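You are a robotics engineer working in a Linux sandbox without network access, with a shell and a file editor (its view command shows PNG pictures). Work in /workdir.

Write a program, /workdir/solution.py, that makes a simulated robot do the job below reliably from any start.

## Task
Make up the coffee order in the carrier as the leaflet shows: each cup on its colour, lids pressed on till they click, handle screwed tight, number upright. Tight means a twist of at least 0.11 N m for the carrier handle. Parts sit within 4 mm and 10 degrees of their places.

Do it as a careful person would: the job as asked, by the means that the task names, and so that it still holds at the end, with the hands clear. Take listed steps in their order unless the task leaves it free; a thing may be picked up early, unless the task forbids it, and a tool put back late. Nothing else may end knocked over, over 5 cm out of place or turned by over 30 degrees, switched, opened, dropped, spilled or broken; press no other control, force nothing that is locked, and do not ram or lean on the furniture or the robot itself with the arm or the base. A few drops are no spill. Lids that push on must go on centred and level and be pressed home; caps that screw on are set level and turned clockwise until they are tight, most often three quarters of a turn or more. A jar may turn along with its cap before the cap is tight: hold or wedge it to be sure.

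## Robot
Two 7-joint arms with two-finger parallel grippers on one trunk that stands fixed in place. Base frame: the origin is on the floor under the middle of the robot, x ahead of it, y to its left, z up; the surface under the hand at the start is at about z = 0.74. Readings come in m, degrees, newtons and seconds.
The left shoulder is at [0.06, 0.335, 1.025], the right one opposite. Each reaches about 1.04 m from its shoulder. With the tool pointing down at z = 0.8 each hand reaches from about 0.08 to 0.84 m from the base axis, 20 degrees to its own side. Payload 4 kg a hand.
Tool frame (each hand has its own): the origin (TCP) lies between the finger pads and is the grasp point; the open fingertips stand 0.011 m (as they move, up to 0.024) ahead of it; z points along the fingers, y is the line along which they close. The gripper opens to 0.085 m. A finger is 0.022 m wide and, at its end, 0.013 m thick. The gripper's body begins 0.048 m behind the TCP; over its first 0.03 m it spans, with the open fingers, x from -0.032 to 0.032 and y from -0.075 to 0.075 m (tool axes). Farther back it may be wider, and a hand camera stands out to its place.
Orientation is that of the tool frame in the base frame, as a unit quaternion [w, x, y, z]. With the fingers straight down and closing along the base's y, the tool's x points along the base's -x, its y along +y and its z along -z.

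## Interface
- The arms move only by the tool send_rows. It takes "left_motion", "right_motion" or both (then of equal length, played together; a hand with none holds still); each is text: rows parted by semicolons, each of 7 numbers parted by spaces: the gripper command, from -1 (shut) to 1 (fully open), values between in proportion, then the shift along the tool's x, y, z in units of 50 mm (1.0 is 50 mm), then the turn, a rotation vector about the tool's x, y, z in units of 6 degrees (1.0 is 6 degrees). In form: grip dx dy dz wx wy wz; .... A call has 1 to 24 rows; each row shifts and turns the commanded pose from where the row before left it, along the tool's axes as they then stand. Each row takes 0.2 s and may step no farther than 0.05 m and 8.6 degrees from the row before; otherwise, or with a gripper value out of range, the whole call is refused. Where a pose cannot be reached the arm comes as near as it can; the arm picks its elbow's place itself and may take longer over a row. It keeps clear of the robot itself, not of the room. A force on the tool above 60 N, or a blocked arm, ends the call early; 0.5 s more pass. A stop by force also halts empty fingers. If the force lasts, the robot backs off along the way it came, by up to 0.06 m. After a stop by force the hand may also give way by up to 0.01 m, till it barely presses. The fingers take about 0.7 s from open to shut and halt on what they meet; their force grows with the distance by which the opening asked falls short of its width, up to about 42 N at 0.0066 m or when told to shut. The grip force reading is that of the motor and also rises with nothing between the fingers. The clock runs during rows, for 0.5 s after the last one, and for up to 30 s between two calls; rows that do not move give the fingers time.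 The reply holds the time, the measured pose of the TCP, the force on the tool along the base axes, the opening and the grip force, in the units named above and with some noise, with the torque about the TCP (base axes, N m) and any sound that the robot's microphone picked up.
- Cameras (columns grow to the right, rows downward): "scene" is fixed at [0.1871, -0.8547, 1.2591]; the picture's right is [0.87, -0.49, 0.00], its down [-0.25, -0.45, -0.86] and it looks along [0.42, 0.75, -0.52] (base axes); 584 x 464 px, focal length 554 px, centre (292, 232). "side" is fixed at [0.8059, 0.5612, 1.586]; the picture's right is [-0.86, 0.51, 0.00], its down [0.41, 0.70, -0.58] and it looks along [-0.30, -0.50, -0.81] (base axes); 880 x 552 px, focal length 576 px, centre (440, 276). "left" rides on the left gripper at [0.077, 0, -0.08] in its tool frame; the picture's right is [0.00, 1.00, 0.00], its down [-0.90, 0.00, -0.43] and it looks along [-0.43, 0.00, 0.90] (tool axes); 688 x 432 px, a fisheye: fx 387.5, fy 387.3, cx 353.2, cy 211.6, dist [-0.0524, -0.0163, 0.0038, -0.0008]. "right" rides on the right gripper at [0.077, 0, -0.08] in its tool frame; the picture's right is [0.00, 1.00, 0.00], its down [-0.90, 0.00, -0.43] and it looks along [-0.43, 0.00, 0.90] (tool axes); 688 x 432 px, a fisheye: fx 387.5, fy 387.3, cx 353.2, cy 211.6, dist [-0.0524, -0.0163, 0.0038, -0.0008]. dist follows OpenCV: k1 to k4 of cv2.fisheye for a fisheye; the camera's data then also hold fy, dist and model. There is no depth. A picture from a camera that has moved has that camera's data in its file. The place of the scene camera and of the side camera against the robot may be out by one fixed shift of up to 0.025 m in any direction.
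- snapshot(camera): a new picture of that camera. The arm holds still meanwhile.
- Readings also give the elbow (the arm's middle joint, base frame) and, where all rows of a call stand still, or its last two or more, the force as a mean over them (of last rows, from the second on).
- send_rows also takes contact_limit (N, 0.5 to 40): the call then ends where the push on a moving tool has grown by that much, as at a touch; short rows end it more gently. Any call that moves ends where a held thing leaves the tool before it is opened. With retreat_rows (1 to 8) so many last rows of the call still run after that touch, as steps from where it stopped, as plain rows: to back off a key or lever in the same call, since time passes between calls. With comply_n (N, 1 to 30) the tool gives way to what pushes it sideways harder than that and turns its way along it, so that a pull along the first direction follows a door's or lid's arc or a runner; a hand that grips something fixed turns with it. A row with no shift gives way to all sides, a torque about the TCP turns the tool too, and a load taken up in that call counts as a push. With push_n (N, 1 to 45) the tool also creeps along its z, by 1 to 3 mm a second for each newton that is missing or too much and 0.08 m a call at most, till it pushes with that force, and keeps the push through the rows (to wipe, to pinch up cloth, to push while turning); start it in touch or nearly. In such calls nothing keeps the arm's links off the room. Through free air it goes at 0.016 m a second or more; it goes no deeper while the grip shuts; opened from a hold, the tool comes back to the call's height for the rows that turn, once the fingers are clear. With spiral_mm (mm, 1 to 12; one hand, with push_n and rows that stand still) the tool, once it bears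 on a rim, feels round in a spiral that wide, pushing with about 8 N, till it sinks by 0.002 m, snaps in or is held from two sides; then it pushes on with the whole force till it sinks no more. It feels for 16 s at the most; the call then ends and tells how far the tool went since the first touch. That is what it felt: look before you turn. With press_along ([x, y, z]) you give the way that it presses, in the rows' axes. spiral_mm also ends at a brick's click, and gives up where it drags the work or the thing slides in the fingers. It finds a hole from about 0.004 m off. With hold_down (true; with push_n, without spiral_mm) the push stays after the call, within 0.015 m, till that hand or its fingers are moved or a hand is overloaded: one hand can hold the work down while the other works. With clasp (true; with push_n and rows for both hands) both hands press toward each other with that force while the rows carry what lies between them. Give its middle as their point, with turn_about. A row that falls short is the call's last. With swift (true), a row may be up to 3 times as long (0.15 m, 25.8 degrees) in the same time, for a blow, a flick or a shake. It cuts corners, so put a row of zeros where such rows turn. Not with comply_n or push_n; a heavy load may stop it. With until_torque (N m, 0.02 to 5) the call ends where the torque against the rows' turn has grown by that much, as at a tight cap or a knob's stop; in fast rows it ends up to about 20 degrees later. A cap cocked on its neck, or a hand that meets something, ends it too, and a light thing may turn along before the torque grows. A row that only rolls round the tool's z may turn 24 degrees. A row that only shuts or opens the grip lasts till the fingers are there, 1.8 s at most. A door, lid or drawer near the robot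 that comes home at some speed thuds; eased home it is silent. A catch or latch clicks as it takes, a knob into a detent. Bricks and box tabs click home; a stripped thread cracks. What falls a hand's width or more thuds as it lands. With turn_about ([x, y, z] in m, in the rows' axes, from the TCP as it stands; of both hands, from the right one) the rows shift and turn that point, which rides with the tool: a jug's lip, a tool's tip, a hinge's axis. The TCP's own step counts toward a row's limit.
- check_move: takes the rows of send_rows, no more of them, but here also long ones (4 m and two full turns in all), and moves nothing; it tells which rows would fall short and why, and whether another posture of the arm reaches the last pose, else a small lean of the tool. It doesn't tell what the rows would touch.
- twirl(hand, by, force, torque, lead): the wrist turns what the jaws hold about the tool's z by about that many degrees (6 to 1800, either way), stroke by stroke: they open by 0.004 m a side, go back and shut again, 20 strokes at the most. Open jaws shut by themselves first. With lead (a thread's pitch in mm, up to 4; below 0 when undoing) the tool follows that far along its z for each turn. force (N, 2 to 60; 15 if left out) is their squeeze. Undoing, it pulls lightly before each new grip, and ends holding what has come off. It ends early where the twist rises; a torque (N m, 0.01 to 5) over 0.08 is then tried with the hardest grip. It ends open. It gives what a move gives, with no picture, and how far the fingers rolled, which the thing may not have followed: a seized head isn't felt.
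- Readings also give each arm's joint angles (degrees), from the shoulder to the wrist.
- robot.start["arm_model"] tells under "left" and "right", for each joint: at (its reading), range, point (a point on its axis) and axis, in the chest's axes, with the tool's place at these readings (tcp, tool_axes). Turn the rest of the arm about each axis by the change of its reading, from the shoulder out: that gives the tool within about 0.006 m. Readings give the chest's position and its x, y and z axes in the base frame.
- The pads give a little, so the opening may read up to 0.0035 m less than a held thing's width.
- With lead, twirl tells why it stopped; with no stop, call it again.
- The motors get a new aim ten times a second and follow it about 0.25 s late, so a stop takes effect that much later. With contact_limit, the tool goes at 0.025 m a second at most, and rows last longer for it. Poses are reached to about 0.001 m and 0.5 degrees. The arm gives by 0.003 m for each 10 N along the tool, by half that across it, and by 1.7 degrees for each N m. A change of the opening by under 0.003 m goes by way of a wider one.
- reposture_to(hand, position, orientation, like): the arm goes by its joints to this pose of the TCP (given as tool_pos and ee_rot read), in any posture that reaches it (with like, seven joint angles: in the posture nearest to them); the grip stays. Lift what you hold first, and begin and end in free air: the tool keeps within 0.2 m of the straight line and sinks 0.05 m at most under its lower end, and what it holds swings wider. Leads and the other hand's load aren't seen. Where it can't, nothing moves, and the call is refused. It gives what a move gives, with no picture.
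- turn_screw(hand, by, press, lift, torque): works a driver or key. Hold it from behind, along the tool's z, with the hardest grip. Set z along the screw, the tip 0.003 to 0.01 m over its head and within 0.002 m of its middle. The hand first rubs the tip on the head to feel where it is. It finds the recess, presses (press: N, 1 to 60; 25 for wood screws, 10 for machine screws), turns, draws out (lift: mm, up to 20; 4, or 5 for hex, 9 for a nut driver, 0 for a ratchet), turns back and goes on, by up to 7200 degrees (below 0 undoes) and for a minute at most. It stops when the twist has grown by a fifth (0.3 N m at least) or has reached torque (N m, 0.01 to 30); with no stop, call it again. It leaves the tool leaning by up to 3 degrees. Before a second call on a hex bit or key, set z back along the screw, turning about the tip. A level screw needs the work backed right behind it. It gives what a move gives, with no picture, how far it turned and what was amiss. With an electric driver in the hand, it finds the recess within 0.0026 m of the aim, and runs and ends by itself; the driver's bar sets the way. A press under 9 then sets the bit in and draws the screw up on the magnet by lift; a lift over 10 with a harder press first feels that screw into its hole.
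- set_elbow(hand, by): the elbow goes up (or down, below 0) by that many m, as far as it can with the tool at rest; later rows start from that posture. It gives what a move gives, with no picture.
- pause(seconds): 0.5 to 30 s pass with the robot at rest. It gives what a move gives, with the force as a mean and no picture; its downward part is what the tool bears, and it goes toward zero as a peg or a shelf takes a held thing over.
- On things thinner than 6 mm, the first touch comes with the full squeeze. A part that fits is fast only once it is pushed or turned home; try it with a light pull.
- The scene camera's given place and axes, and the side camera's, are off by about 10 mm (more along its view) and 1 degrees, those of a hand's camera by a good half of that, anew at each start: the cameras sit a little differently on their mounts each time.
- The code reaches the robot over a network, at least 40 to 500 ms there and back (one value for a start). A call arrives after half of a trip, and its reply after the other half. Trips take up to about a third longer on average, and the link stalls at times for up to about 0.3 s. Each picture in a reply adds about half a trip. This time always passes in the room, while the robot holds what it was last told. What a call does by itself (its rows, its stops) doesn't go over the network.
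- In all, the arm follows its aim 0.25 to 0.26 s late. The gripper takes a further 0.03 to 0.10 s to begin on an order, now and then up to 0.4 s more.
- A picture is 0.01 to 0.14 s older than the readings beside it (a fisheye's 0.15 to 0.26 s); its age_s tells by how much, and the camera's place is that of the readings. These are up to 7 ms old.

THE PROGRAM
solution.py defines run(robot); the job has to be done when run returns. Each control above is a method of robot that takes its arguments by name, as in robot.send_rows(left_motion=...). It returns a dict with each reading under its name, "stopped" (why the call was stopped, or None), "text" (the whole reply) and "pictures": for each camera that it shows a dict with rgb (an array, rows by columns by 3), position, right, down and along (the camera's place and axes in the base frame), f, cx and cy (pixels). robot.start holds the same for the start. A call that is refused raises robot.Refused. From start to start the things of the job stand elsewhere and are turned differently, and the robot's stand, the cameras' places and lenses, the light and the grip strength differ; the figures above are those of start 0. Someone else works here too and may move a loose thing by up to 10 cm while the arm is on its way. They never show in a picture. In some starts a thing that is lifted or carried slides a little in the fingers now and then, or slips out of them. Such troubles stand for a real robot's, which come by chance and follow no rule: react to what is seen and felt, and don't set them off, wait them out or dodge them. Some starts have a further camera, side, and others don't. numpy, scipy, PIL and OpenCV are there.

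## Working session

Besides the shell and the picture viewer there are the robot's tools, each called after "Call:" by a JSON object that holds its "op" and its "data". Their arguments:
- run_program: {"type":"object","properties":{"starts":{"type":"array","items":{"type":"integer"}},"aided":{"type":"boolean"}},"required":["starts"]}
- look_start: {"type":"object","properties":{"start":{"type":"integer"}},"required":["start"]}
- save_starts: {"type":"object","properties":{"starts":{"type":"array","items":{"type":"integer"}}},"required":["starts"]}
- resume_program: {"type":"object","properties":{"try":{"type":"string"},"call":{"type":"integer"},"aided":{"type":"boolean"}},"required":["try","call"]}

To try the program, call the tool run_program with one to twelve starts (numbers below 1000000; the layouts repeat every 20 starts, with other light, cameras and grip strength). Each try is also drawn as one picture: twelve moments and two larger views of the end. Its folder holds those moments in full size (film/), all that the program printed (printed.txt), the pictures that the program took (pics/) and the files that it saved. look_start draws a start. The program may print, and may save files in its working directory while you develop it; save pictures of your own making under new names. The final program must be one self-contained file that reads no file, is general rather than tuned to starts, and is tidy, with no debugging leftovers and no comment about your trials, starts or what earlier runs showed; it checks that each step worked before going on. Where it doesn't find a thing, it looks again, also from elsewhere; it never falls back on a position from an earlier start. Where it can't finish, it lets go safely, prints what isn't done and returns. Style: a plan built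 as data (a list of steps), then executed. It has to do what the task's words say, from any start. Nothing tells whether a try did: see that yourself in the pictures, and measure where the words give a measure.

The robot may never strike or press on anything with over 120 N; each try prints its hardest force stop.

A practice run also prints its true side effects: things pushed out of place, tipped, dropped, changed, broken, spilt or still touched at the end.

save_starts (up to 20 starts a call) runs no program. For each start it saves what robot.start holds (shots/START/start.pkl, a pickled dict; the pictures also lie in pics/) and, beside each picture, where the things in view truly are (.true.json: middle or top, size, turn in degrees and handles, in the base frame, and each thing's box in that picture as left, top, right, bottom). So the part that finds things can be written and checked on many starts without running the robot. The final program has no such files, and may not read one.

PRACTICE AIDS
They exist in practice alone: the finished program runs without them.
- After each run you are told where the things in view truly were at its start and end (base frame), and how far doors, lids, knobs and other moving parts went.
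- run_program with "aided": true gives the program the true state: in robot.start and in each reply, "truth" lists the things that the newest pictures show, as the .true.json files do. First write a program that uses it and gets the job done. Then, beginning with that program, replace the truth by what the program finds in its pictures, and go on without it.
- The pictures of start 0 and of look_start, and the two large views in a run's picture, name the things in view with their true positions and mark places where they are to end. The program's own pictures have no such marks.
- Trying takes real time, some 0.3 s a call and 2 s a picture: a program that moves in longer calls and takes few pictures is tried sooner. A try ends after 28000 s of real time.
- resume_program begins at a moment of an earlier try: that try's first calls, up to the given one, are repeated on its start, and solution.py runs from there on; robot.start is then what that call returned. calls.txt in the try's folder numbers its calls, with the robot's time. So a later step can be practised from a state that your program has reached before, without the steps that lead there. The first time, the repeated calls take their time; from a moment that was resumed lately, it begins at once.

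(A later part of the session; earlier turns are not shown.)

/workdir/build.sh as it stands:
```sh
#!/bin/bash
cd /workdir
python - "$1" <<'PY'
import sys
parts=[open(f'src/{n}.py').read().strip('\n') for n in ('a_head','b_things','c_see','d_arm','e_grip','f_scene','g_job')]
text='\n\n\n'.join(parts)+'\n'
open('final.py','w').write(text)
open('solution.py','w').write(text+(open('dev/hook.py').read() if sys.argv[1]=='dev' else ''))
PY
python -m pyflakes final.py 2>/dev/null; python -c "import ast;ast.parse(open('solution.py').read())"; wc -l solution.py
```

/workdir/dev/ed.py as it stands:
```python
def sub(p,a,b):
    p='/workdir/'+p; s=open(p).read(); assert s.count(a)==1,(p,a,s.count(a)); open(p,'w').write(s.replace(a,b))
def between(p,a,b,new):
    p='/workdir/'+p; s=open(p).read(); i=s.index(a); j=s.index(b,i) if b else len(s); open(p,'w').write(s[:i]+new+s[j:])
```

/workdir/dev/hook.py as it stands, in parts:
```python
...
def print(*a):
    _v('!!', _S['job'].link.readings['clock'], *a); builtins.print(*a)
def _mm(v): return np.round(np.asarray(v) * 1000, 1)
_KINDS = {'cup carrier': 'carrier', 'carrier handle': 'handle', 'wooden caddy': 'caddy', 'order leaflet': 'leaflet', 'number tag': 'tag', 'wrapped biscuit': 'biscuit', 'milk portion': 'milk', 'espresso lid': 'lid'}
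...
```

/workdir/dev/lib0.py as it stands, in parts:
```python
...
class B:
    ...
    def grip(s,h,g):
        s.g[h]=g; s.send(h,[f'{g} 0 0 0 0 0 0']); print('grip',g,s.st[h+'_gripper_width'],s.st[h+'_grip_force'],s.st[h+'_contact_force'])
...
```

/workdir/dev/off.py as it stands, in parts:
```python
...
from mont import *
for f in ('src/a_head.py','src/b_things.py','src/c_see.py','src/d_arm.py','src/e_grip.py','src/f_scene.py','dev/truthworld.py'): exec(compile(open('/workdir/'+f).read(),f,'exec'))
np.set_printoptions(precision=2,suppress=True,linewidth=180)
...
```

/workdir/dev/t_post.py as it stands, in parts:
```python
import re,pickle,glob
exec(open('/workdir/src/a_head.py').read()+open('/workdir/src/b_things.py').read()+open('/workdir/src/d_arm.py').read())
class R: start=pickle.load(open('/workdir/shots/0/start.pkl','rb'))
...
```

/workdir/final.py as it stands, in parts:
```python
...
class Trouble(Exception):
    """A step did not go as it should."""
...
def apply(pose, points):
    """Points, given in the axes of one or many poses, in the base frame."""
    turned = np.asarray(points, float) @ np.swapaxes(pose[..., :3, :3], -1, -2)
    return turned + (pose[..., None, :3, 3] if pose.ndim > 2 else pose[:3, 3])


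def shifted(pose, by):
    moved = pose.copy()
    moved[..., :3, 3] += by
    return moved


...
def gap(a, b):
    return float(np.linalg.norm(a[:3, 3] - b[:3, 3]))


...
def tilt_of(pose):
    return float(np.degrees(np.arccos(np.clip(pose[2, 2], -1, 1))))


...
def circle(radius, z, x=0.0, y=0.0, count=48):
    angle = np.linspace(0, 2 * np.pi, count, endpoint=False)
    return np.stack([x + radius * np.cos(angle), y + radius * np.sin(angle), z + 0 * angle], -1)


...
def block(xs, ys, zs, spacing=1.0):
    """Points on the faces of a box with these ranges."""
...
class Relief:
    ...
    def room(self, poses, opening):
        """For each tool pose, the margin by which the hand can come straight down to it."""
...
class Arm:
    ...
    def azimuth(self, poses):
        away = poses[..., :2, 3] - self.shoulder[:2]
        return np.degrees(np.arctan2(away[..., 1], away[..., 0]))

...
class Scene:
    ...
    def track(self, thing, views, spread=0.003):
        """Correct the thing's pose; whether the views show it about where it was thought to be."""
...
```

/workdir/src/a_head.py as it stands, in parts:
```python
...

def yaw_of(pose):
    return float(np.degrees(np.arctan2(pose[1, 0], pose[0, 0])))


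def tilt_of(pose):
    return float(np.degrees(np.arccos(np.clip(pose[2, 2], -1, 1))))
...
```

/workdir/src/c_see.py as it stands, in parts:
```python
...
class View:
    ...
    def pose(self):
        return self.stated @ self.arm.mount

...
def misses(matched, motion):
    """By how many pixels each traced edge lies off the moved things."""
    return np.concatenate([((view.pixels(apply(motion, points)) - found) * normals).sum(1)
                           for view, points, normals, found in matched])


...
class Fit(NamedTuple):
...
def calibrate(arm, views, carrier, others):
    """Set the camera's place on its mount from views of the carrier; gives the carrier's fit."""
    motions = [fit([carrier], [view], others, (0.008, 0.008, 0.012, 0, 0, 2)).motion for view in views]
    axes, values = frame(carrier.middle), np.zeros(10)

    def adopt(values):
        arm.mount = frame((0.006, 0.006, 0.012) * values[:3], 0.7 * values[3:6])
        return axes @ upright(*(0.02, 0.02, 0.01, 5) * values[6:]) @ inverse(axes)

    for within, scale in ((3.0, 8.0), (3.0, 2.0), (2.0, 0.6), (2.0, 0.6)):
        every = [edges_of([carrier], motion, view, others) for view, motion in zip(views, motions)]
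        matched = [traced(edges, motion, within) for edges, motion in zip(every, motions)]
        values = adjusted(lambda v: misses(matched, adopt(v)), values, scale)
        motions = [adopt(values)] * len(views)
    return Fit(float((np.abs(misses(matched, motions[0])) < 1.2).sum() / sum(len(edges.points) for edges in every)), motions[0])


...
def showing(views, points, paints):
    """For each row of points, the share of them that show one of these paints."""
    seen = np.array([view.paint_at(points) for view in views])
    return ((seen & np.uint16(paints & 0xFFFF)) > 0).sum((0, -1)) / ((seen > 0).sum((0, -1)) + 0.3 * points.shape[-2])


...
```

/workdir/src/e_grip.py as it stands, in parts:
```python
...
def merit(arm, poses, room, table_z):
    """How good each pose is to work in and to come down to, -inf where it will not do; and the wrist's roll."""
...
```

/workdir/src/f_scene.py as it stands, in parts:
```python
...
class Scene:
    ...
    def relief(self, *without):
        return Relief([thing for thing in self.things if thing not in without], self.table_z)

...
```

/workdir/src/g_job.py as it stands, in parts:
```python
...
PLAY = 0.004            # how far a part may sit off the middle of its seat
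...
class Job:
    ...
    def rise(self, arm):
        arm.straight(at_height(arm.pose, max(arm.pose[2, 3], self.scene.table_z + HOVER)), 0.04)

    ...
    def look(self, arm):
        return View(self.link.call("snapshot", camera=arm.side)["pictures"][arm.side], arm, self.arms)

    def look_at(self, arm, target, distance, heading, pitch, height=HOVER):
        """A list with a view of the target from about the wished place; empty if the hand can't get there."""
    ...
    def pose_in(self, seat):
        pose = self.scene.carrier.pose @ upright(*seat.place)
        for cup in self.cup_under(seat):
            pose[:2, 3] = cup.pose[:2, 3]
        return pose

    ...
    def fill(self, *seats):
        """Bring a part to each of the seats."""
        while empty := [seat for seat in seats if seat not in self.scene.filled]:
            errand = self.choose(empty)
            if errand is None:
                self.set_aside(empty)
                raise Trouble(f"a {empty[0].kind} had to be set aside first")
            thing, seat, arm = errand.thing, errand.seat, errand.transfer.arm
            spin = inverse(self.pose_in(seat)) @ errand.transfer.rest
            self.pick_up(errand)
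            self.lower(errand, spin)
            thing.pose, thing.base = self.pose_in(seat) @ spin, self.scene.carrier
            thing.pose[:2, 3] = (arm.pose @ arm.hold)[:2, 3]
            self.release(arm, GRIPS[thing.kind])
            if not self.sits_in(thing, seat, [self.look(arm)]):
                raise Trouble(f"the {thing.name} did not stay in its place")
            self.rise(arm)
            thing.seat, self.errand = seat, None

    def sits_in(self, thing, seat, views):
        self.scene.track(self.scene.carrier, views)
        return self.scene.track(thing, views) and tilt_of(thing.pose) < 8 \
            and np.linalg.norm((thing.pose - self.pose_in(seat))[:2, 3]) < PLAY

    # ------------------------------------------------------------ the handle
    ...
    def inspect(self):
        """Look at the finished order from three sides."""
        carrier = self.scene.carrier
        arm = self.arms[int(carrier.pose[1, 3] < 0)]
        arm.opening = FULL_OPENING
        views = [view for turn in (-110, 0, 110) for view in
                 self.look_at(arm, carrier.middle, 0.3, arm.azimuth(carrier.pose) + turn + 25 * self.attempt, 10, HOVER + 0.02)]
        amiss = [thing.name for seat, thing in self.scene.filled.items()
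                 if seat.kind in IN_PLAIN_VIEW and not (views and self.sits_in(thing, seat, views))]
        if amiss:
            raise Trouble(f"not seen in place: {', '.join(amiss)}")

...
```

```bash
cd /workdir && python - <<'EOF'
import sys; sys.path.insert(0,'dev')
from ed import *
sub('src/a_head.py','''def yaw_of(pose):
    return float(np.degrees(np.arctan2(pose[1, 0], pose[0, 0])))


''','')
sub('dev/hook.py','''def _mm(v):''','''def yaw_of(pose): return float(np.degrees(np.arctan2(pose[1, 0], pose[0, 0])))
def _mm(v):''')
sub('src/c_see.py','''    return Fit(float((np.abs(misses(matched, motions[0])) < 1.2).sum() / sum(len(edges.points) for edges in every)), motions[0])
''','''    agreeing = (np.abs(misses(matched, motions[0])) < 1.2).sum()
    return Fit(float(agreeing / sum(len(edges.points) for edges in every)), motions[0])
''')
EOF
sed -n '273p;353,354p' src/c_see.py; sed -n '65p;111p' src/e_grip.py; sed -n 176p src/f_scene.py;  awk 'length>124{print FILENAME": "FNR": "length}' src/*.py | wc -l
```

```text
        i = np.argmax(agreement - 0.03 * np.log((1 + (shift / (1 + 0.2 * slide)) ** 2) * (1 + turn ** 2 / 2)) - 0.001 * abs(slide))
    height = sets[0][0][0, 2]
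    places = places[showing(views, places[:, None] + np.vstack([(0, 0, height), circle(0.011, height, count=5)]), sets[0][1]) > 0.2]
    return shifted(poses, poses[:, :3, 2] * (np.maximum(table_z + 0.0006 - corner, 0) / np.minimum(poses[:, 2, 2], -0.1))[:, None])
        score = merit(arm, takes, relief.room(takes, grip.opening), relief.table_z)[0] - less / 10 - 4 * gap(arm.pose, handle.pose)
        halves = np.array([apply(tag.pose, block((-0.02, 0.02), (0, 0), span, 0.002)) for span in ((0.033, 0.057), (0.003, 0.027))])
20
```

```bash
cd /workdir && python - <<'EOF'
import sys; sys.path.insert(0,'dev')
from ed import *
sub('src/c_see.py','''        i = np.argmax(agreement - 0.03 * np.log((1 + (shift / (1 + 0.2 * slide)) ** 2) * (1 + turn ** 2 / 2)) - 0.001 * abs(slide))
''','''        unlikely = 0.03 * np.log((1 + (shift / (1 + 0.2 * slide)) ** 2) * (1 + turn ** 2 / 2)) + 0.001 * abs(slide)
        i = np.argmax(agreement - unlikely)
''')
sub('src/c_see.py','''    places = places[showing(views, places[:, None] + np.vstack([(0, 0, height), circle(0.011, height, count=5)]), sets[0][1]) > 0.2]
''','''    patch = np.vstack([(0, 0, height), circle(0.011, height, count=5)])
    places = places[showing(views, places[:, None] + patch, sets[0][1]) > 0.2]
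''')
sub('src/e_grip.py','''    return shifted(poses, poses[:, :3, 2] * (np.maximum(table_z + 0.0006 - corner, 0) / np.minimum(poses[:, 2, 2], -0.1))[:, None])
''','''    back = np.maximum(table_z + 0.0006 - corner, 0) / np.maximum(-poses[:, 2, 2], 0.1)
    return shifted(poses, -back[:, None] * poses[:, :3, 2])
''')
sub('src/e_grip.py','''        score = merit(arm, takes, relief.room(takes, grip.opening), relief.table_z)[0] - less / 10 - 4 * gap(arm.pose, handle.pose)
''','''        ease = merit(arm, takes, relief.room(takes, grip.opening), relief.table_z)[0]
        score = ease - less / 10 - 4 * gap(arm.pose, handle.pose)
''')
sub('src/f_scene.py','''        halves = np.array([apply(tag.pose, block((-0.02, 0.02), (0, 0), span, 0.002)) for span in ((0.033, 0.057), (0.003, 0.027))])
''','''        halves = np.array([apply(tag.pose, block((-0.02, 0.02), (0, 0), (z, z + 0.024), 0.002)) for z in (0.033, 0.003)])
''')
EOF
python - <<'EOF'
import numpy as np
for z in (0.033,0.003): print(int(np.ceil(abs((z+0.024)-z)/0.002))+1)
for a,b in ((0.033,0.057),(0.003,0.027)): print(int(np.ceil(abs(b-a)/0.002))+1)
EOF
```

```text
13
13
13
13
```

```bash
cd /workdir && ./build.sh dev && cat dev/rep.py
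```

```text
1788 solution.py
import re,sys,glob
for f in sorted(glob.glob(f'/workdir/runs/{sys.argv[1]}*/verbose.txt')):
    print('==',f.split('/')[-2]); look=''; seen=set()
    for l in open(f):
        l=l.rstrip()
        if l.startswith('  look'): look=l.split()[1]
        m=re.search(r'err \[([^\]]*)\]',l); big=m and max(abs(float(x)) for x in m.group(1).split())>3
        s=re.search(r'slide ([\d.]+)',l); lo=re.search(r'lowered \[([^\]]*)\]',l)
        sup=re.search(r'track .* True \[([\d.]+)\]',l)
        if l.startswith('!!') or ' False ' in l or (big and 'leaflet' not in l) or (s and float(s.group(1))>0.9) or (lo and max(abs(float(x)) for x in lo.group(1).split())>2.5) or 'thud' in l or 'repost' in l or (sup and float(sup.group(1))<0.5):
            print(look,re.sub(r'\s+',' ',l)[:135])
```

Call:
{"op": "run_program", "data": {"starts": [128,129,130,131,132,133,134,142], "aided": true}}

```text
start 128: the program ran to its end; ended at 870 s after 437 calls; force stops 0; side effects: none; picture: runs/031_start128/film.png
truly, at the start (base frame, m): cup carrier middle [0.42, 0.024, 0.754], turned -86.0 degrees; red espresso cup middle [0.314, 0.285, 0.771], turned 95.0 degrees; green espresso cup middle [0.414, 0.277, 0.771], turned 44.0 degrees; blue espresso cup middle [0.386, 0.398, 0.771], turned 70.0 degrees; yellow espresso cup middle [0.66, 0.108, 0.771], turned -26.0 degrees; milk portion middle [0.65, 0.251, 0.753], turned 95.0 degrees; wrapped biscuit middle [0.625, -0.131, 0.784], turned -77.0 degrees; milk portion middle [0.75, 0.246, 0.753], turned -162.0 degrees; wrapped biscuit middle [0.64, -0.194, 0.784], turned -77.0 degrees; number tag middle [0.608, -0.061, 0.784], turned -77.0 degrees; espresso lid middle [0.381, -0.204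, 0.748], turned -100.0 degrees; espresso lid middle [0.338, -0.368, 0.748], turned 165.0 degrees; espresso lid middle [0.552, -0.302, 0.748], turned -177.0 degrees; espresso lid middle [0.445, -0.447, 0.748], turned 116.0 degrees; carrier handle middle [0.527, 0.207, 0.797], turned -78.0 degrees; wooden caddy middle [0.618, -0.102, 0.755], turned -77.0 degrees
truly, at the end (base frame, m): cup carrier middle [0.423, 0.022, 0.754], turned -86.0 degrees; red espresso cup middle [0.476, 0.1, 0.776], turned 69.0 degrees; green espresso cup middle [0.485, -0.048, 0.776], turned 6.0 degrees; blue espresso cup middle [0.389, 0.094, 0.776], turned 112.0 degrees; yellow espresso cup middle [0.399, -0.054, 0.776], turned -93.0 degrees; milk portion middle [0.495, 0.027, 0.758], turned 74.0 degrees; wrapped biscuit middle [0.342, -0.057, 0.775], turned -86.0 degrees; milk portion middle [0.379, 0.02, 0.758], turned 110.0 degrees; wrapped biscuit middle [0.333, 0.091, 0.775], turned -86.0 degrees; number tag middle [0.338, 0.017, 0.775], turned -86.0 degrees; espresso lid middle [0.389, 0.094, 0.81], turned -116.0 degrees; espresso lid middle [0.485, -0.048, 0.81], turned 179.0 degrees; espresso lid middle [0.476, 0.1, 0.81], turned -93.0 degrees; espresso lid middle [0.399, -0.054, 0.81], turned -140.0 degrees; carrier handle middle [0.438, 0.023, 0.809], turned -100.0 degrees
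put in the milk portions: the milk has been moved
The order is made up.

start 129: the program ran to its end; ended at 838 s after 445 calls; force stops 0; side effects: none; picture: runs/031_start129/film.png
truly, at the start (base frame, m): cup carrier middle [0.449, 0.08, 0.754], turned -90.0 degrees; red espresso cup middle [0.633, 0.125, 0.771], turned -93.0 degrees; green espresso cup middle [0.577, 0.373, 0.771], turned -33.0 degrees; blue espresso cup middle [0.429, 0.494, 0.771], turned -115.0 degrees; yellow espresso cup middle [0.429, 0.271, 0.771], turned -125.0 degrees; milk portion middle [0.651, 0.28, 0.753], turned -179.0 degrees; wrapped biscuit middle [0.591, -0.195, 0.784], turned -92.0 degrees; milk portion middle [0.4, 0.363, 0.753], turned -28.0 degrees; wrapped biscuit middle [0.588, -0.26, 0.784], turned -92.0 degrees; number tag middle [0.594, -0.123, 0.784], turned -92.0 degrees; espresso lid middle [0.318, -0.104, 0.748], turned -78.0 degrees; espresso lid middle [0.359, -0.287, 0.748], turned 3.0 degrees; espresso lid middle [0.46, -0.127, 0.748], turned 20.0 degrees; espresso lid middle [0.734, -0.247, 0.748], turned -34.0 degrees; carrier handle middle [0.535, -0.239, 0.797], turned -72.0 degrees; wooden caddy middle [0.592, -0.165, 0.755], turned -92.0 degrees
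truly, at the end (base frame, m): cup carrier middle [0.45, 0.08, 0.754], turned -90.0 degrees; red espresso cup middle [0.509, 0.154, 0.776], turned -133.0 degrees; green espresso cup middle [0.509, 0.007, 0.776], turned -63.0 degrees; blue espresso cup middle [0.421, 0.153, 0.776], turned -134.0 degrees; yellow espresso cup middle [0.42, 0.006, 0.776], turned 165.0 degrees; milk portion middle [0.407, 0.08, 0.758], turned 100.0 degrees; wrapped biscuit middle [0.365, 0.154, 0.775], turned -90.0 degrees; milk portion middle [0.524, 0.08, 0.758], turned -18.0 degrees; wrapped biscuit middle [0.365, 0.005, 0.775], turned -90.0 degrees; number tag middle [0.364, 0.08, 0.775], turned -90.0 degrees; espresso lid middle [0.509, 0.007, 0.81], turned -17.0 degrees; espresso lid middle [0.42, 0.006, 0.81], turned 34.0 degrees; espresso lid middle [0.509, 0.154, 0.81], turned -1.0 degrees; espresso lid middle [0.421, 0.153, 0.81], turned 16.0 degrees; carrier handle middle [0.465, 0.08, 0.809], turned -38.0 degrees
The order is made up.

start 130: the program ran to its end; ended at 1005 s after 453 calls; force stops 0; side effects: none; picture: runs/031_start130/film.png
truly, at the start (base frame, m): cup carrier middle [0.506, -0.107, 0.754], turned -87.0 degrees; red espresso cup middle [0.507, 0.106, 0.771], turned 19.0 degrees; green espresso cup middle [0.712, 0.047, 0.771], turned 28.0 degrees; blue espresso cup middle [0.484, 0.258, 0.771], turned 99.0 degrees; yellow espresso cup middle [0.7, 0.236, 0.771], turned -118.0 degrees; milk portion middle [0.652, 0.137, 0.753], turned -20.0 degrees; wrapped biscuit middle [0.628, -0.402, 0.784], turned -91.0 degrees; milk portion middle [0.391, 0.238, 0.753], turned 95.0 degrees; wrapped biscuit middle [0.626, -0.467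, 0.784], turned -91.0 degrees; number tag middle [0.629, -0.33, 0.784], turned -91.0 degrees; espresso lid middle [0.705, -0.17, 0.748], turned -126.0 degrees; espresso lid middle [0.458, -0.435, 0.748], turned -97.0 degrees; espresso lid middle [0.749, -0.421, 0.748], turned 105.0 degrees; espresso lid middle [0.465, -0.558, 0.748], turned 66.0 degrees; carrier handle middle [0.415, -0.323, 0.797], turned -24.0 degrees; wooden caddy middle [0.628, -0.372, 0.755], turned -91.0 degrees
truly, at the end (base frame, m): cup carrier middle [0.511, -0.103, 0.754], turned -87.0 degrees; red espresso cup middle [0.564, -0.026, 0.776], turned 22.0 degrees; green espresso cup middle [0.574, -0.173, 0.776], turned 11.0 degrees; blue espresso cup middle [0.477, -0.03, 0.776], turned 82.0 degrees; yellow espresso cup middle [0.487, -0.178, 0.776], turned -155.0 degrees; milk portion middle [0.468, -0.106, 0.758], turned -49.0 degrees; wrapped biscuit middle [0.429, -0.181, 0.775], turned -87.0 degrees; milk portion middle [0.584, -0.099, 0.758], turned 98.0 degrees; wrapped biscuit middle [0.422, -0.034, 0.775], turned -87.0 degrees; number tag middle [0.426, -0.108, 0.775], turned -87.0 degrees; espresso lid middle [0.564, -0.026, 0.81], turned -112.0 degrees; espresso lid middle [0.487, -0.178, 0.81], turned -15.0 degrees; espresso lid middle [0.574, -0.173, 0.81], turned 138.0 degrees; espresso lid middle [0.477, -0.03, 0.81], turned 178.0 degrees; carrier handle middle [0.526, -0.102, 0.809], turned -1.0 degrees; hazelnut syrup bottle middle [0.5, 0.75, 0.812], turned -90.0 degrees
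put in the milk portions: the milk has been moved
The order is made up.

start 131: the program ran to its end; ended at 921 s after 452 calls; force stops 0; side effects: none; picture: runs/031_start131/film.png
truly, at the start (base frame, m): cup carrier middle [0.401, -0.013, 0.754], turned -90.0 degrees; red espresso cup middle [0.337, 0.173, 0.771], turned 171.0 degrees; green espresso cup middle [0.431, 0.205, 0.771], turned -134.0 degrees; blue espresso cup middle [0.481, 0.408, 0.771], turned -179.0 degrees; yellow espresso cup middle [0.652, 0.309, 0.771], turned -103.0 degrees; milk portion middle [0.579, 0.196, 0.753], turned 48.0 degrees; wrapped biscuit middle [0.538, -0.319, 0.784], turned -98.0 degrees; milk portion middle [0.555, 0.298, 0.753], turned -27.0 degrees; wrapped biscuit middle [0.529, -0.384, 0.784], turned -98.0 degrees; number tag middle [0.548, -0.248, 0.784], turned -98.0 degrees; espresso lid middle [0.4, -0.194, 0.748], turned -107.0 degrees; espresso lid middle [0.303, -0.375, 0.748], turned -45.0 degrees; espresso lid middle [0.459, -0.485, 0.748], turned -139.0 degrees; espresso lid middle [0.415, -0.324, 0.748], turned 65.0 degrees; carrier handle middle [0.493, -0.328, 0.797], turned -178.0 degrees; wooden caddy middle [0.542, -0.289, 0.755], turned -98.0 degrees
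truly, at the end (base frame, m): cup carrier middle [0.403, -0.011, 0.754], turned -90.0 degrees; red espresso cup middle [0.462, 0.063, 0.776], turned -149.0 degrees; green espresso cup middle [0.461, -0.085, 0.776], turned -134.0 degrees; blue espresso cup middle [0.374, 0.064, 0.776], turned 141.0 degrees; yellow espresso cup middle [0.373, -0.085, 0.776], turned 166.0 degrees; milk portion middle [0.36, -0.01, 0.758], turned -1.0 degrees; wrapped biscuit middle [0.318, 0.063, 0.775], turned -89.0 degrees; milk portion middle [0.475, -0.011, 0.758], turned -56.0 degrees; wrapped biscuit middle [0.317, -0.085, 0.775], turned -90.0 degrees; number tag middle [0.318, -0.012, 0.775], turned -90.0 degrees; espresso lid middle [0.462, 0.063, 0.81], turned -127.0 degrees; espresso lid middle [0.374, 0.064, 0.81], turned 85.0 degrees; espresso lid middle [0.461, -0.085, 0.81], turned -129.0 degrees; espresso lid middle [0.373, -0.085, 0.81], turned 101.0 degrees; carrier handle middle [0.418, -0.011, 0.809], turned -133.0 degrees; wooden caddy middle [0.542, -0.29, 0.755], turned -98.0 degrees
press the lids on: the lid has been moved
The order is made up.

start 132: the program ran to its end; ended at 1032 s after 494 calls; force stops 0; side effects: none; picture: runs/031_start132/film.png
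truly, at the start (base frame, m): cup carrier middle [0.448, 0.017, 0.754], turned -89.0 degrees; red espresso cup middle [0.424, 0.202, 0.771], turned 179.0 degrees; green espresso cup middle [0.438, 0.409, 0.771], turned 103.0 degrees; blue espresso cup middle [0.39, 0.285, 0.771], turned -100.0 degrees; yellow espresso cup middle [0.708, 0.381, 0.771], turned -88.0 degrees; milk portion middle [0.621, 0.259, 0.753], turned -169.0 degrees; wrapped biscuit middle [0.61, -0.317, 0.784], turned -91.0 degrees; milk portion middle [0.618, 0.169, 0.753], turned 56.0 degrees; wrapped biscuit middle [0.609, -0.382, 0.784], turned -91.0 degrees; number tag middle [0.611, -0.245, 0.784], turned -91.0 degrees; espresso lid middle [0.377, -0.194, 0.748], turned -19.0 degrees; espresso lid middle [0.419, -0.4, 0.748], turned -153.0 degrees; espresso lid middle [0.626, -0.076, 0.748], turned -68.0 degrees; espresso lid middle [0.493, -0.277, 0.748], turned -20.0 degrees; carrier handle middle [0.713, -0.363, 0.797], turned -55.0 degrees; wooden caddy middle [0.61, -0.287, 0.755], turned -91.0 degrees
truly, at the end (base frame, m): cup carrier middle [0.449, 0.016, 0.754], turned -89.0 degrees; red espresso cup middle [0.507, 0.091, 0.776], turned 129.0 degrees; green espresso cup middle [0.508, -0.057, 0.776], turned 53.0 degrees; blue espresso cup middle [0.418, 0.09, 0.776], turned -160.0 degrees; yellow espresso cup middle [0.42, -0.057, 0.776], turned -173.0 degrees; milk portion middle [0.405, 0.016, 0.758], turned 121.0 degrees; wrapped biscuit middle [0.364, -0.059, 0.775], turned -89.0 degrees; milk portion middle [0.522, 0.017, 0.758], turned 36.0 degrees; wrapped biscuit middle [0.363, 0.089, 0.775], turned -89.0 degrees; number tag middle [0.362, 0.016, 0.775], turned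 -89.0 degrees; espresso lid middle [0.507, 0.091, 0.81], turned 3.0 degrees; espresso lid middle [0.418, 0.09, 0.81], turned -61.0 degrees; espresso lid middle [0.42, -0.057, 0.81], turned -58.0 degrees; espresso lid middle [0.508, -0.057, 0.81], turned 46.0 degrees; carrier handle middle [0.464, 0.017, 0.809], turned -11.0 degrees; wooden caddy middle [0.61, -0.287, 0.755], turned -91.0 degrees
put in the milk portions: the fingers did not close on the milk
put in the milk portions: the milk did not stay in its place
The order is made up.

start 133: the program ran to its end; ended at 901 s after 491 calls; force stops 0; side effects: none; picture: runs/031_start133/film.png
truly, at the start (base frame, m): cup carrier middle [0.523, -0.082, 0.754], turned 86.0 degrees; red espresso cup middle [0.523, 0.149, 0.771], turned -13.0 degrees; green espresso cup middle [0.576, 0.333, 0.771], turned -8.0 degrees; blue espresso cup middle [0.462, 0.387, 0.771], turned -2.0 degrees; yellow espresso cup middle [0.712, 0.175, 0.771], turned -43.0 degrees; milk portion middle [0.703, -0.033, 0.753], turned -41.0 degrees; wrapped biscuit middle [0.649, -0.394, 0.784], turned -94.0 degrees; milk portion middle [0.471, 0.271, 0.753], turned -179.0 degrees; wrapped biscuit middle [0.645, -0.458, 0.784], turned -94.0 degrees; number tag middle [0.653, -0.322, 0.784], turned -94.0 degrees; espresso lid middle [0.558, -0.257, 0.748], turned -90.0 degrees; espresso lid middle [0.406, -0.337, 0.748], turned 35.0 degrees; espresso lid middle [0.78, -0.365, 0.748], turned 121.0 degrees; espresso lid middle [0.505, -0.379, 0.748], turned 88.0 degrees; carrier handle middle [0.756, 0.045, 0.797], turned -137.0 degrees; wooden caddy middle [0.651, -0.364, 0.755], turned -94.0 degrees
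truly, at the end (base frame, m): cup carrier middle [0.526, -0.084, 0.754], turned 86.0 degrees; red espresso cup middle [0.462, -0.153, 0.776], turned -5.0 degrees; green espresso cup middle [0.472, -0.006, 0.776], turned -42.0 degrees; blue espresso cup middle [0.549, -0.16, 0.776], turned -16.0 degrees; yellow espresso cup middle [0.558, -0.012, 0.776], turned -65.0 degrees; milk portion middle [0.453, -0.08, 0.758], turned -85.0 degrees; wrapped biscuit middle [0.615, -0.015, 0.775], turned 87.0 degrees; milk portion middle [0.569, -0.087, 0.758], turned 117.0 degrees; wrapped biscuit middle [0.606, -0.162, 0.775], turned 86.0 degrees; number tag middle [0.61, -0.089, 0.775], turned 86.0 degrees; espresso lid middle [0.472, -0.006, 0.81], turned -33.0 degrees; espresso lid middle [0.558, -0.012, 0.81], turned 72.0 degrees; espresso lid middle [0.462, -0.153, 0.81], turned 107.0 degrees; espresso lid middle [0.549, -0.16, 0.81], turned 155.0 degrees; carrier handle middle [0.511, -0.083, 0.809], turned 180.0 degrees; wooden caddy middle [0.65, -0.364, 0.755], turned -93.0 degrees
The order is made up.

start 134: the program ran to its end; ended at 983 s after 473 calls; force stops 0; side effects: none; picture: runs/031_start134/film.png
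truly, at the start (base frame, m): cup carrier middle [0.46, -0.051, 0.754], turned 96.0 degrees; red espresso cup middle [0.41, 0.301, 0.771], turned 72.0 degrees; green espresso cup middle [0.633, 0.092, 0.771], turned 76.0 degrees; blue espresso cup middle [0.552, 0.24, 0.771], turned -138.0 degrees; yellow espresso cup middle [0.446, 0.185, 0.771], turned -175.0 degrees; milk portion middle [0.36, 0.113, 0.753], turned -90.0 degrees; wrapped biscuit middle [0.623, -0.359, 0.784], turned -88.0 degrees; milk portion middle [0.73, 0.239, 0.753], turned 102.0 degrees; wrapped biscuit middle [0.625, -0.424, 0.784], turned -88.0 degrees; number tag middle [0.621, -0.287, 0.784], turned -88.0 degrees; espresso lid middle [0.417, -0.242, 0.748], turned -107.0 degrees; espresso lid middle [0.42, -0.474, 0.748], turned -75.0 degrees; espresso lid middle [0.522, -0.373, 0.748], turned -80.0 degrees; espresso lid middle [0.712, -0.409, 0.748], turned -166.0 degrees; carrier handle middle [0.66, -0.033, 0.797], turned -9.0 degrees; wooden caddy middle [0.623, -0.329, 0.755], turned -88.0 degrees
truly, at the end (base frame, m): cup carrier middle [0.464, -0.05, 0.754], turned 96.0 degrees; red espresso cup middle [0.412, -0.13, 0.776], turned -12.0 degrees; green espresso cup middle [0.397, 0.016, 0.776], turned 90.0 degrees; blue espresso cup middle [0.499, -0.121, 0.776], turned -133.0 degrees; yellow espresso cup middle [0.485, 0.027, 0.776], turned 161.0 degrees; milk portion middle [0.506, -0.046, 0.758], turned -125.0 degrees; wrapped biscuit middle [0.541, 0.032, 0.775], turned 96.0 degrees; milk portion middle [0.391, -0.058, 0.758], turned 18.0 degrees; wrapped biscuit middle [0.556, -0.115, 0.775], turned 96.0 degrees; number tag middle [0.548, -0.041, 0.775], turned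 95.0 degrees; espresso lid middle [0.485, 0.027, 0.81], turned -123.0 degrees; espresso lid middle [0.499, -0.121, 0.81], turned 11.0 degrees; espresso lid middle [0.397, 0.016, 0.81], turned 15.0 degrees; espresso lid middle [0.412, -0.13, 0.81], turned -136.0 degrees; carrier handle middle [0.449, -0.052, 0.809], turned -3.0 degrees; wooden caddy middle [0.622, -0.33, 0.755], turned -88.0 degrees
The order is made up.

start 142: the program ran to its end; ended at 908 s after 474 calls; force stops 0; side effects: none; picture: runs/031_start142/film.png
truly, at the start (base frame, m): cup carrier middle [0.576, 0.034, 0.754], turned -81.0 degrees; red espresso cup middle [0.383, 0.04, 0.771], turned 92.0 degrees; green espresso cup middle [0.584, 0.333, 0.771], turned 12.0 degrees; blue espresso cup middle [0.394, 0.136, 0.771], turned 62.0 degrees; yellow espresso cup middle [0.438, 0.305, 0.771], turned 35.0 degrees; milk portion middle [0.664, 0.223, 0.753], turned -48.0 degrees; wrapped biscuit middle [0.65, -0.381, 0.786], turned -98.0 degrees; milk portion middle [0.407, 0.397, 0.753], turned 76.0 degrees; wrapped biscuit middle [0.639, -0.442, 0.784], turned -97.0 degrees; number tag middle [0.656, -0.305, 0.784], turned -97.0 degrees; espresso lid middle [0.46, -0.162, 0.748], turned -52.0 degrees; espresso lid middle [0.399, -0.435, 0.748], turned 62.0 degrees; espresso lid middle [0.511, -0.506, 0.748], turned 156.0 degrees; espresso lid middle [0.518, -0.383, 0.748], turned 71.0 degrees; carrier handle middle [0.602, -0.361, 0.77], turned 50.0 degrees; wooden caddy middle [0.65, -0.348, 0.755], turned -97.0 degrees
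truly, at the end (base frame, m): cup carrier middle [0.581, 0.04, 0.754], turned -81.0 degrees; red espresso cup middle [0.627, 0.122, 0.776], turned 152.0 degrees; green espresso cup middle [0.652, -0.024, 0.776], turned 22.0 degrees; blue espresso cup middle [0.541, 0.108, 0.776], turned 73.0 degrees; yellow espresso cup middle [0.564, -0.037, 0.776], turned 4.0 degrees; milk portion middle [0.654, 0.052, 0.758], turned -68.0 degrees; wrapped biscuit middle [0.486, 0.1, 0.775], turned -81.0 degrees; milk portion middle [0.539, 0.034, 0.758], turned -7.0 degrees; wrapped biscuit middle [0.509, -0.048, 0.775], turned -81.0 degrees; number tag middle [0.496, 0.026, 0.775], turned -81.0 degrees; espresso lid middle [0.564, -0.037, 0.81], turned -2.0 degrees; espresso lid middle [0.627, 0.122, 0.81], turned 2.0 degrees; espresso lid middle [0.541, 0.108, 0.81], turned -94.0 degrees; espresso lid middle [0.652, -0.024, 0.81], turned 60.0 degrees; carrier handle middle [0.596, 0.042, 0.809], turned 136.0 degrees; hazelnut syrup bottle middle [0.5, 0.8, 0.812], turned -90.0 degrees
The order is made up.
```

```bash
cd /workdir && python dev/rep.py 031
```

```text
== 031_start128
34  presence milk 0.0 err [67. 21.2 -0.8] tilt 0.0/0
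34  track milk False [0.0] by [0. 0. 0.] err [67. 21.2 -0.8] tilt 0.0/0
34 !! 336.4 put in the milk portions: the milk has been moved
36  presence milk 0.0 err [67. 21.2 -0.8] tilt 0.0/0
104 !! 869.9 The order is made up.
== 031_start129
100 !! 838.4 The order is made up.
== 031_start130
34  presence milk 0.0 err [ 34.4 -61.5 0.1] tilt 0.0/0
34  track milk False [0.01] by [0. 0. 0.] err [ 34.4 -61.5 0.1] tilt 0.0/0
34 !! 415.6 put in the milk portions: the milk has been moved
36  presence milk 0.0 err [ 34.4 -61.5 0.1] tilt 0.0/0
104 !! 1004.5 The order is made up.
== 031_start131
69  presence lid 0.08 err [36.6 35. 0.1] tilt 0.0/0
69  track lid False [0.04] by [0. 0. 0.] err [36.6 35. 0.1] tilt 0.0/0
69 !! 623.3 press the lids on: the lid has been moved
71  presence lid 0.08 err [36.6 35. 0.1] tilt 0.0/0
95  track_held biscuit None ['slide 2.3 x0.3 t0.0', 0.83] by [-1.3 -0.7 -2.3] err [-1.9 -1.2 0.1] tilt 0.5/1 yaw -0.2
104 !! 921.2 The order is made up.
== 031_start132
39 !! 429.2 put in the milk portions: the fingers did not close on the milk
41  presence milk 0.0 err [-59.9 -65.5 0.6] tilt 0.0/0
46  track milk False [0.0] by [0. 0. 0.] err [ 0. -0.7 0.6] tilt 0.0/0
46 !! 474.6 put in the milk portions: the milk did not stay in its place
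97  track_held biscuit None ['slide 3.7 x0.0 t0.0', 0.78] by [-0.4 -0.5 -3.7] err [-0.3 0. 0.9] tilt 0.8/1 yaw -0.2
111 !! 1031.6 The order is made up.
== 031_start133
100 !! 901.2 The order is made up.
== 031_start134
81  track_held lid None ['slide 4.0 x0.0 t0.3', 0.74] by [ 1.1 -0.4 -4. ] err [-0.2 -1.8 0.3] tilt 0.6/0
91  track_held biscuit None ['slide 7.0 x0.0 t0.0', 0.85] by [ 0.6 -0.5 -7. ] err [ 0.9 -0.4 0.4] tilt 1.2/0 yaw 0.2
100 !! 982.9 The order is made up.
== 031_start142
20  track_held handle None ['slide 2.8 x-2.8 t0.6', 0.67] by [-0.8 2. -0.4] err [ 0.2 1.1 -0.6] tilt 0.5/1
21  track carrier True [0.62] by [-0.1 0.9 0. ] err [-0.7 3.8 -0.4] tilt 0.0/0 yaw -0.7
42  track_held milk None ['slide 6.1 x-0.6 t0.9', 0.87] by [-0.4 0.1 -6.1] err [-0.4 0. -0.2] tilt 3.1/4
101 !! 907.6 The order is made up.
```

```bash
cd /workdir && awk '/look 36 /,/look 50 /' runs/031_start132/verbose.txt | cut -c1-190; cat dev/show.py; python dev/show.py 031_start132 38,39,40,45,46,47
```

```text
  look 36 left 404.5 [0.52  0.017 0.831] h-29 p-4 [ 19  51 -27  73  23  64 -20]
     track_held milk None ['slide 0.0 x-0.0 t0.0', 0.89] by [-0.2 -0.7 -0. ] err [ 0.1 -0.8  0.4] tilt 0.1/0
     track carrier True [0.83] by [0.8 0.3 0. ] err [-0.5  0.2  1.1] tilt 0.0/0 yaw -0.6
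    > send_rows 410.6 ['stopped in row 6 (left hand): ']
    lowered [ 0.1 -0.5 -0.2] 410.6
  look 37 left 413.5 [0.523 0.016 0.818] h-30 p-4 [ 20  52 -27  73  23  63 -20]
     track carrier True [0.81] by [ 0.2 -0.2  0. ] err [-0.3  0.   1.1] tilt 0.0/0 yaw -0.7
     track milk True [0.93] by [ 0.2 -0.1  0. ] err [ 0.1 -1.2  0.6] tilt 0.0/0
milk ->  (0, -0.058, 0.005) left p-4 score 1.9 416.6
  look 38 left 420.7 [0.621 0.255 0.909] h-90 p-4 [ -9  48 -41  70  35  74  57]
     track milk True [0.83] by [0.9 1.5 0. ] err [-0.7 -0.2  0.6] tilt 0.0/0
  look 39 left 423.5 [0.621 0.258 0.816] h-90 p-4 [ -9  54 -37  76  38  63  54]
     track milk True [0.86] by [-0.1 -0.3  0. ] err [-0.9 -0.5  0.6] tilt 0.0/0
!! 429.2 put in the milk portions: the fingers did not close on the milk
  look 40 left 437.9 [0.487 0.008 0.947] h-13 p10 [ 27  30 -18  86  17  56 -38]
     track carrier True [0.9] by [-0.4  0.   0. ] err [-0.7  0.   1.1] tilt 0.0/0 yaw -0.7
  look 41 left 442.6 [0.636 0.266 0.929] h17 p10 [  3  36  -8  78  11  57 -32]
     presence milk 0.0 err [-59.9 -65.5   0.6] tilt 0.0/0
     find_again milk True [0.75, 0.32, 0.2, 0.0, 0.33, 0.43, 0.0, 0.13, 0.64, 0.36, 0.03, 0.19] by [60.6 63.6  0. ] err [ 0.7 -1.9  0.6] tilt 0.0/0
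milk ->  (0, -0.058, 0.005) left p8 score 0.9 442.6
  look 42 left 449.7 [0.679 0.32  0.91 ] h60 p8 [  6  45   4  63   4  67 -65]
     track milk True [0.9] by [-0.   0.5  0. ] err [ 0.7 -1.4  0.6] tilt 0.0/0
  look 43 left 452.5 [0.679 0.321 0.815] h60 p8 [  6  51   4  69   4  54 -66]
     track milk True [0.91] by [ 0.3 -0.1  0. ] err [ 1.  -1.6  0.6] tilt 0.0/0
    gripped 0.0356 7.1
  look 44 left 457.0 [0.68  0.321 0.78 ] h60 p8 [  6  54   5  71   3  51 -66]
  look 45 left 465.3 [0.404 0.015 0.834] h-9 p8 [ 37  33 -12 106  20  36 -53]
     track_held milk None ['slide 0.0 x-0.0 t0.0', 0.85] by [ 1.2 -1.2 -0. ] err [ 0.2 -1.4  1.1] tilt 0.3/1
     track carrier True [0.8] by [ 0.4 -1.   0. ] err [-0.3 -1.   1.1] tilt 0.0/0 yaw -0.7
    > send_rows 471.8 ['stopped in row 6 (left hand): ']
    lowered [-0.5  0.2  0.1] 471.8
  look 46 left 474.6 [0.403 0.017 0.82 ] h-10 p8 [ 36  34 -11 107  20  33 -53]
     track carrier True [0.75] by [-0.2  0.3  0. ] err [-0.5 -0.7  1.1] tilt 0.0/0 yaw -0.7
     track milk False [0.0] by [0. 0. 0.] err [ 0.  -0.7  0.6] tilt 0.0/0
!! 474.6 put in the milk portions: the milk did not stay in its place
  look 47 left 483.3 [ 0.471 -0.004  0.947] h-63 p10 [ 15  32 -33  87  16  55  12]
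     track carrier True [0.88] by [0.3 0.6 0. ] err [-0.2 -0.1  1.1] tilt 0.0/0 yaw -0.7
  look 48 left 487.1 [ 0.412 -0.003  0.945] h-68 p10 [ 16  27 -35  96  15  51  11]
     track milk True [0.9] by [-0.4 -0.5  0. ] err [-0.1 -0.6  0.6] tilt 0.0/0
milk ->  (0, -0.058, 0.005) left p-4 score -2.8 487.1
  look 49 left 492.4 [0.405 0.016 0.909] h-140 p-4 [ 14  38 -48  93  35  64  65]
     track carrier True [0.89] by [-0.6 -0.4  0. ] err [-0.8 -0.4  1.1] tilt 0.0/0 yaw -0.7
     track milk True [0.93] by [0.1 0.4 0. ] err [-0.6 -0.6  0.6] tilt 0.0/0
  look 50 left 496.3 [0.402 0.015 0.82 ] h-140 p-4 [ 18  45 -42  99  42  52  58]
exec(open('/workdir/dev/off2.py').read())
L=load(sys.argv[1]); ims=[]
for n in map(int,sys.argv[2].split(',')):
    e=L[n]; v=mkview(e); S=scene_of(e); im=np.uint8(v.rgb).copy()
    if e['errand'] is not None and len(sys.argv)<4:
        th=S.things[e['errand']]
        if e['hold'] is not None: th.pose=e['tool']@e['hold']
        for p in v.pixels(edges_of([th],np.eye(4),v,[]).points): cv2.circle(im,np.int32(p*16).tolist(),12,(255,0,255),-1,cv2.LINE_AA,4)
    cv2.putText(im,str(n),(5,25),0,0.9,(255,0,0),2); ims.append(im)
save('show',mont(ims,2,0.9 if len(ims)<5 else 0.75))
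```

View /workdir/v/show.png

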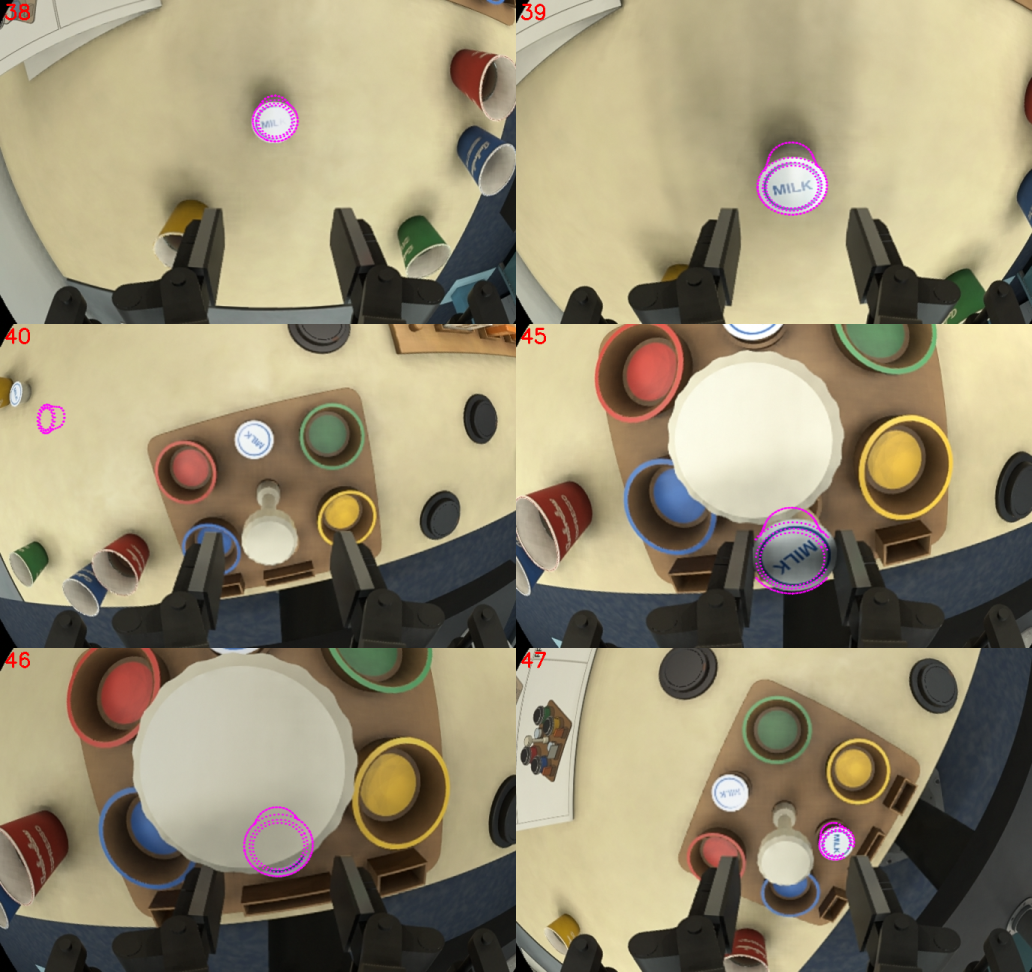

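```bash
cd /workdir && python - <<'EOF'
import sys; sys.path.insert(0,'dev')
from ed import *
sub('src/g_job.py','''            if not self.sits_in(thing, seat, [self.look(arm)]):
                raise Trouble(f"the {thing.name} did not stay in its place")
            self.rise(arm)
            thing.seat, self.errand = seat, None

    def sits_in(self, thing, seat, views):
        self.scene.track(self.scene.carrier, views)
        return self.scene.track(thing, views) and tilt_of(thing.pose) < 8 \\
            and np.linalg.norm((thing.pose - self.pose_in(seat))[:2, 3]) < PLAY
''','''            self.check_seated(arm, thing, seat)
            thing.seat, self.errand = seat, None

    def check_seated(self, arm, thing, seat):
        """Look at a part that has just been let go: from close by and, as the handle may hide it there, from above."""
        view = self.look(arm)
        self.rise(arm)
        if not (self.sits_in(thing, seat, [view])
                or self.sits_in(thing, seat, self.look_at(arm, thing.middle, 0.27, arm.azimuth(thing.pose), 20))):
            raise Trouble(f"the {thing.name} did not stay in its place")

    def sits_in(self, thing, seat, views):
        if not views:
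            return False
        self.scene.track(self.scene.carrier, views)
        return self.scene.track(thing, views) and tilt_of(thing.pose) < 8 \\
            and np.linalg.norm((thing.pose - self.pose_in(seat))[:2, 3]) < PLAY
''')
sub('src/g_job.py','''not (views and self.sits_in(thing, seat, views))]''','''not self.sits_in(thing, seat, views)]''')
EOF
./build.sh dev; grep -n "presence" runs/03[01]*/verbose.txt | wc -l
```

```text
1796 solution.py
17
```

```bash
cd /workdir && ./build.sh final && cmp final.py solution.py && md5sum solution.py && grep -nE "open\(|pickle|truth|import" solution.py
```

```text
1732 solution.py
23334022270d876742210bbf445c7191  solution.py
8:from dataclasses import dataclass, replace
9:from functools import cached_property
10:from itertools import islice, permutations, product
11:from typing import NamedTuple
13:import cv2
14:import numpy as np
15:from scipy.spatial import ConvexHull
16:from scipy.spatial.transform import Rotation
```

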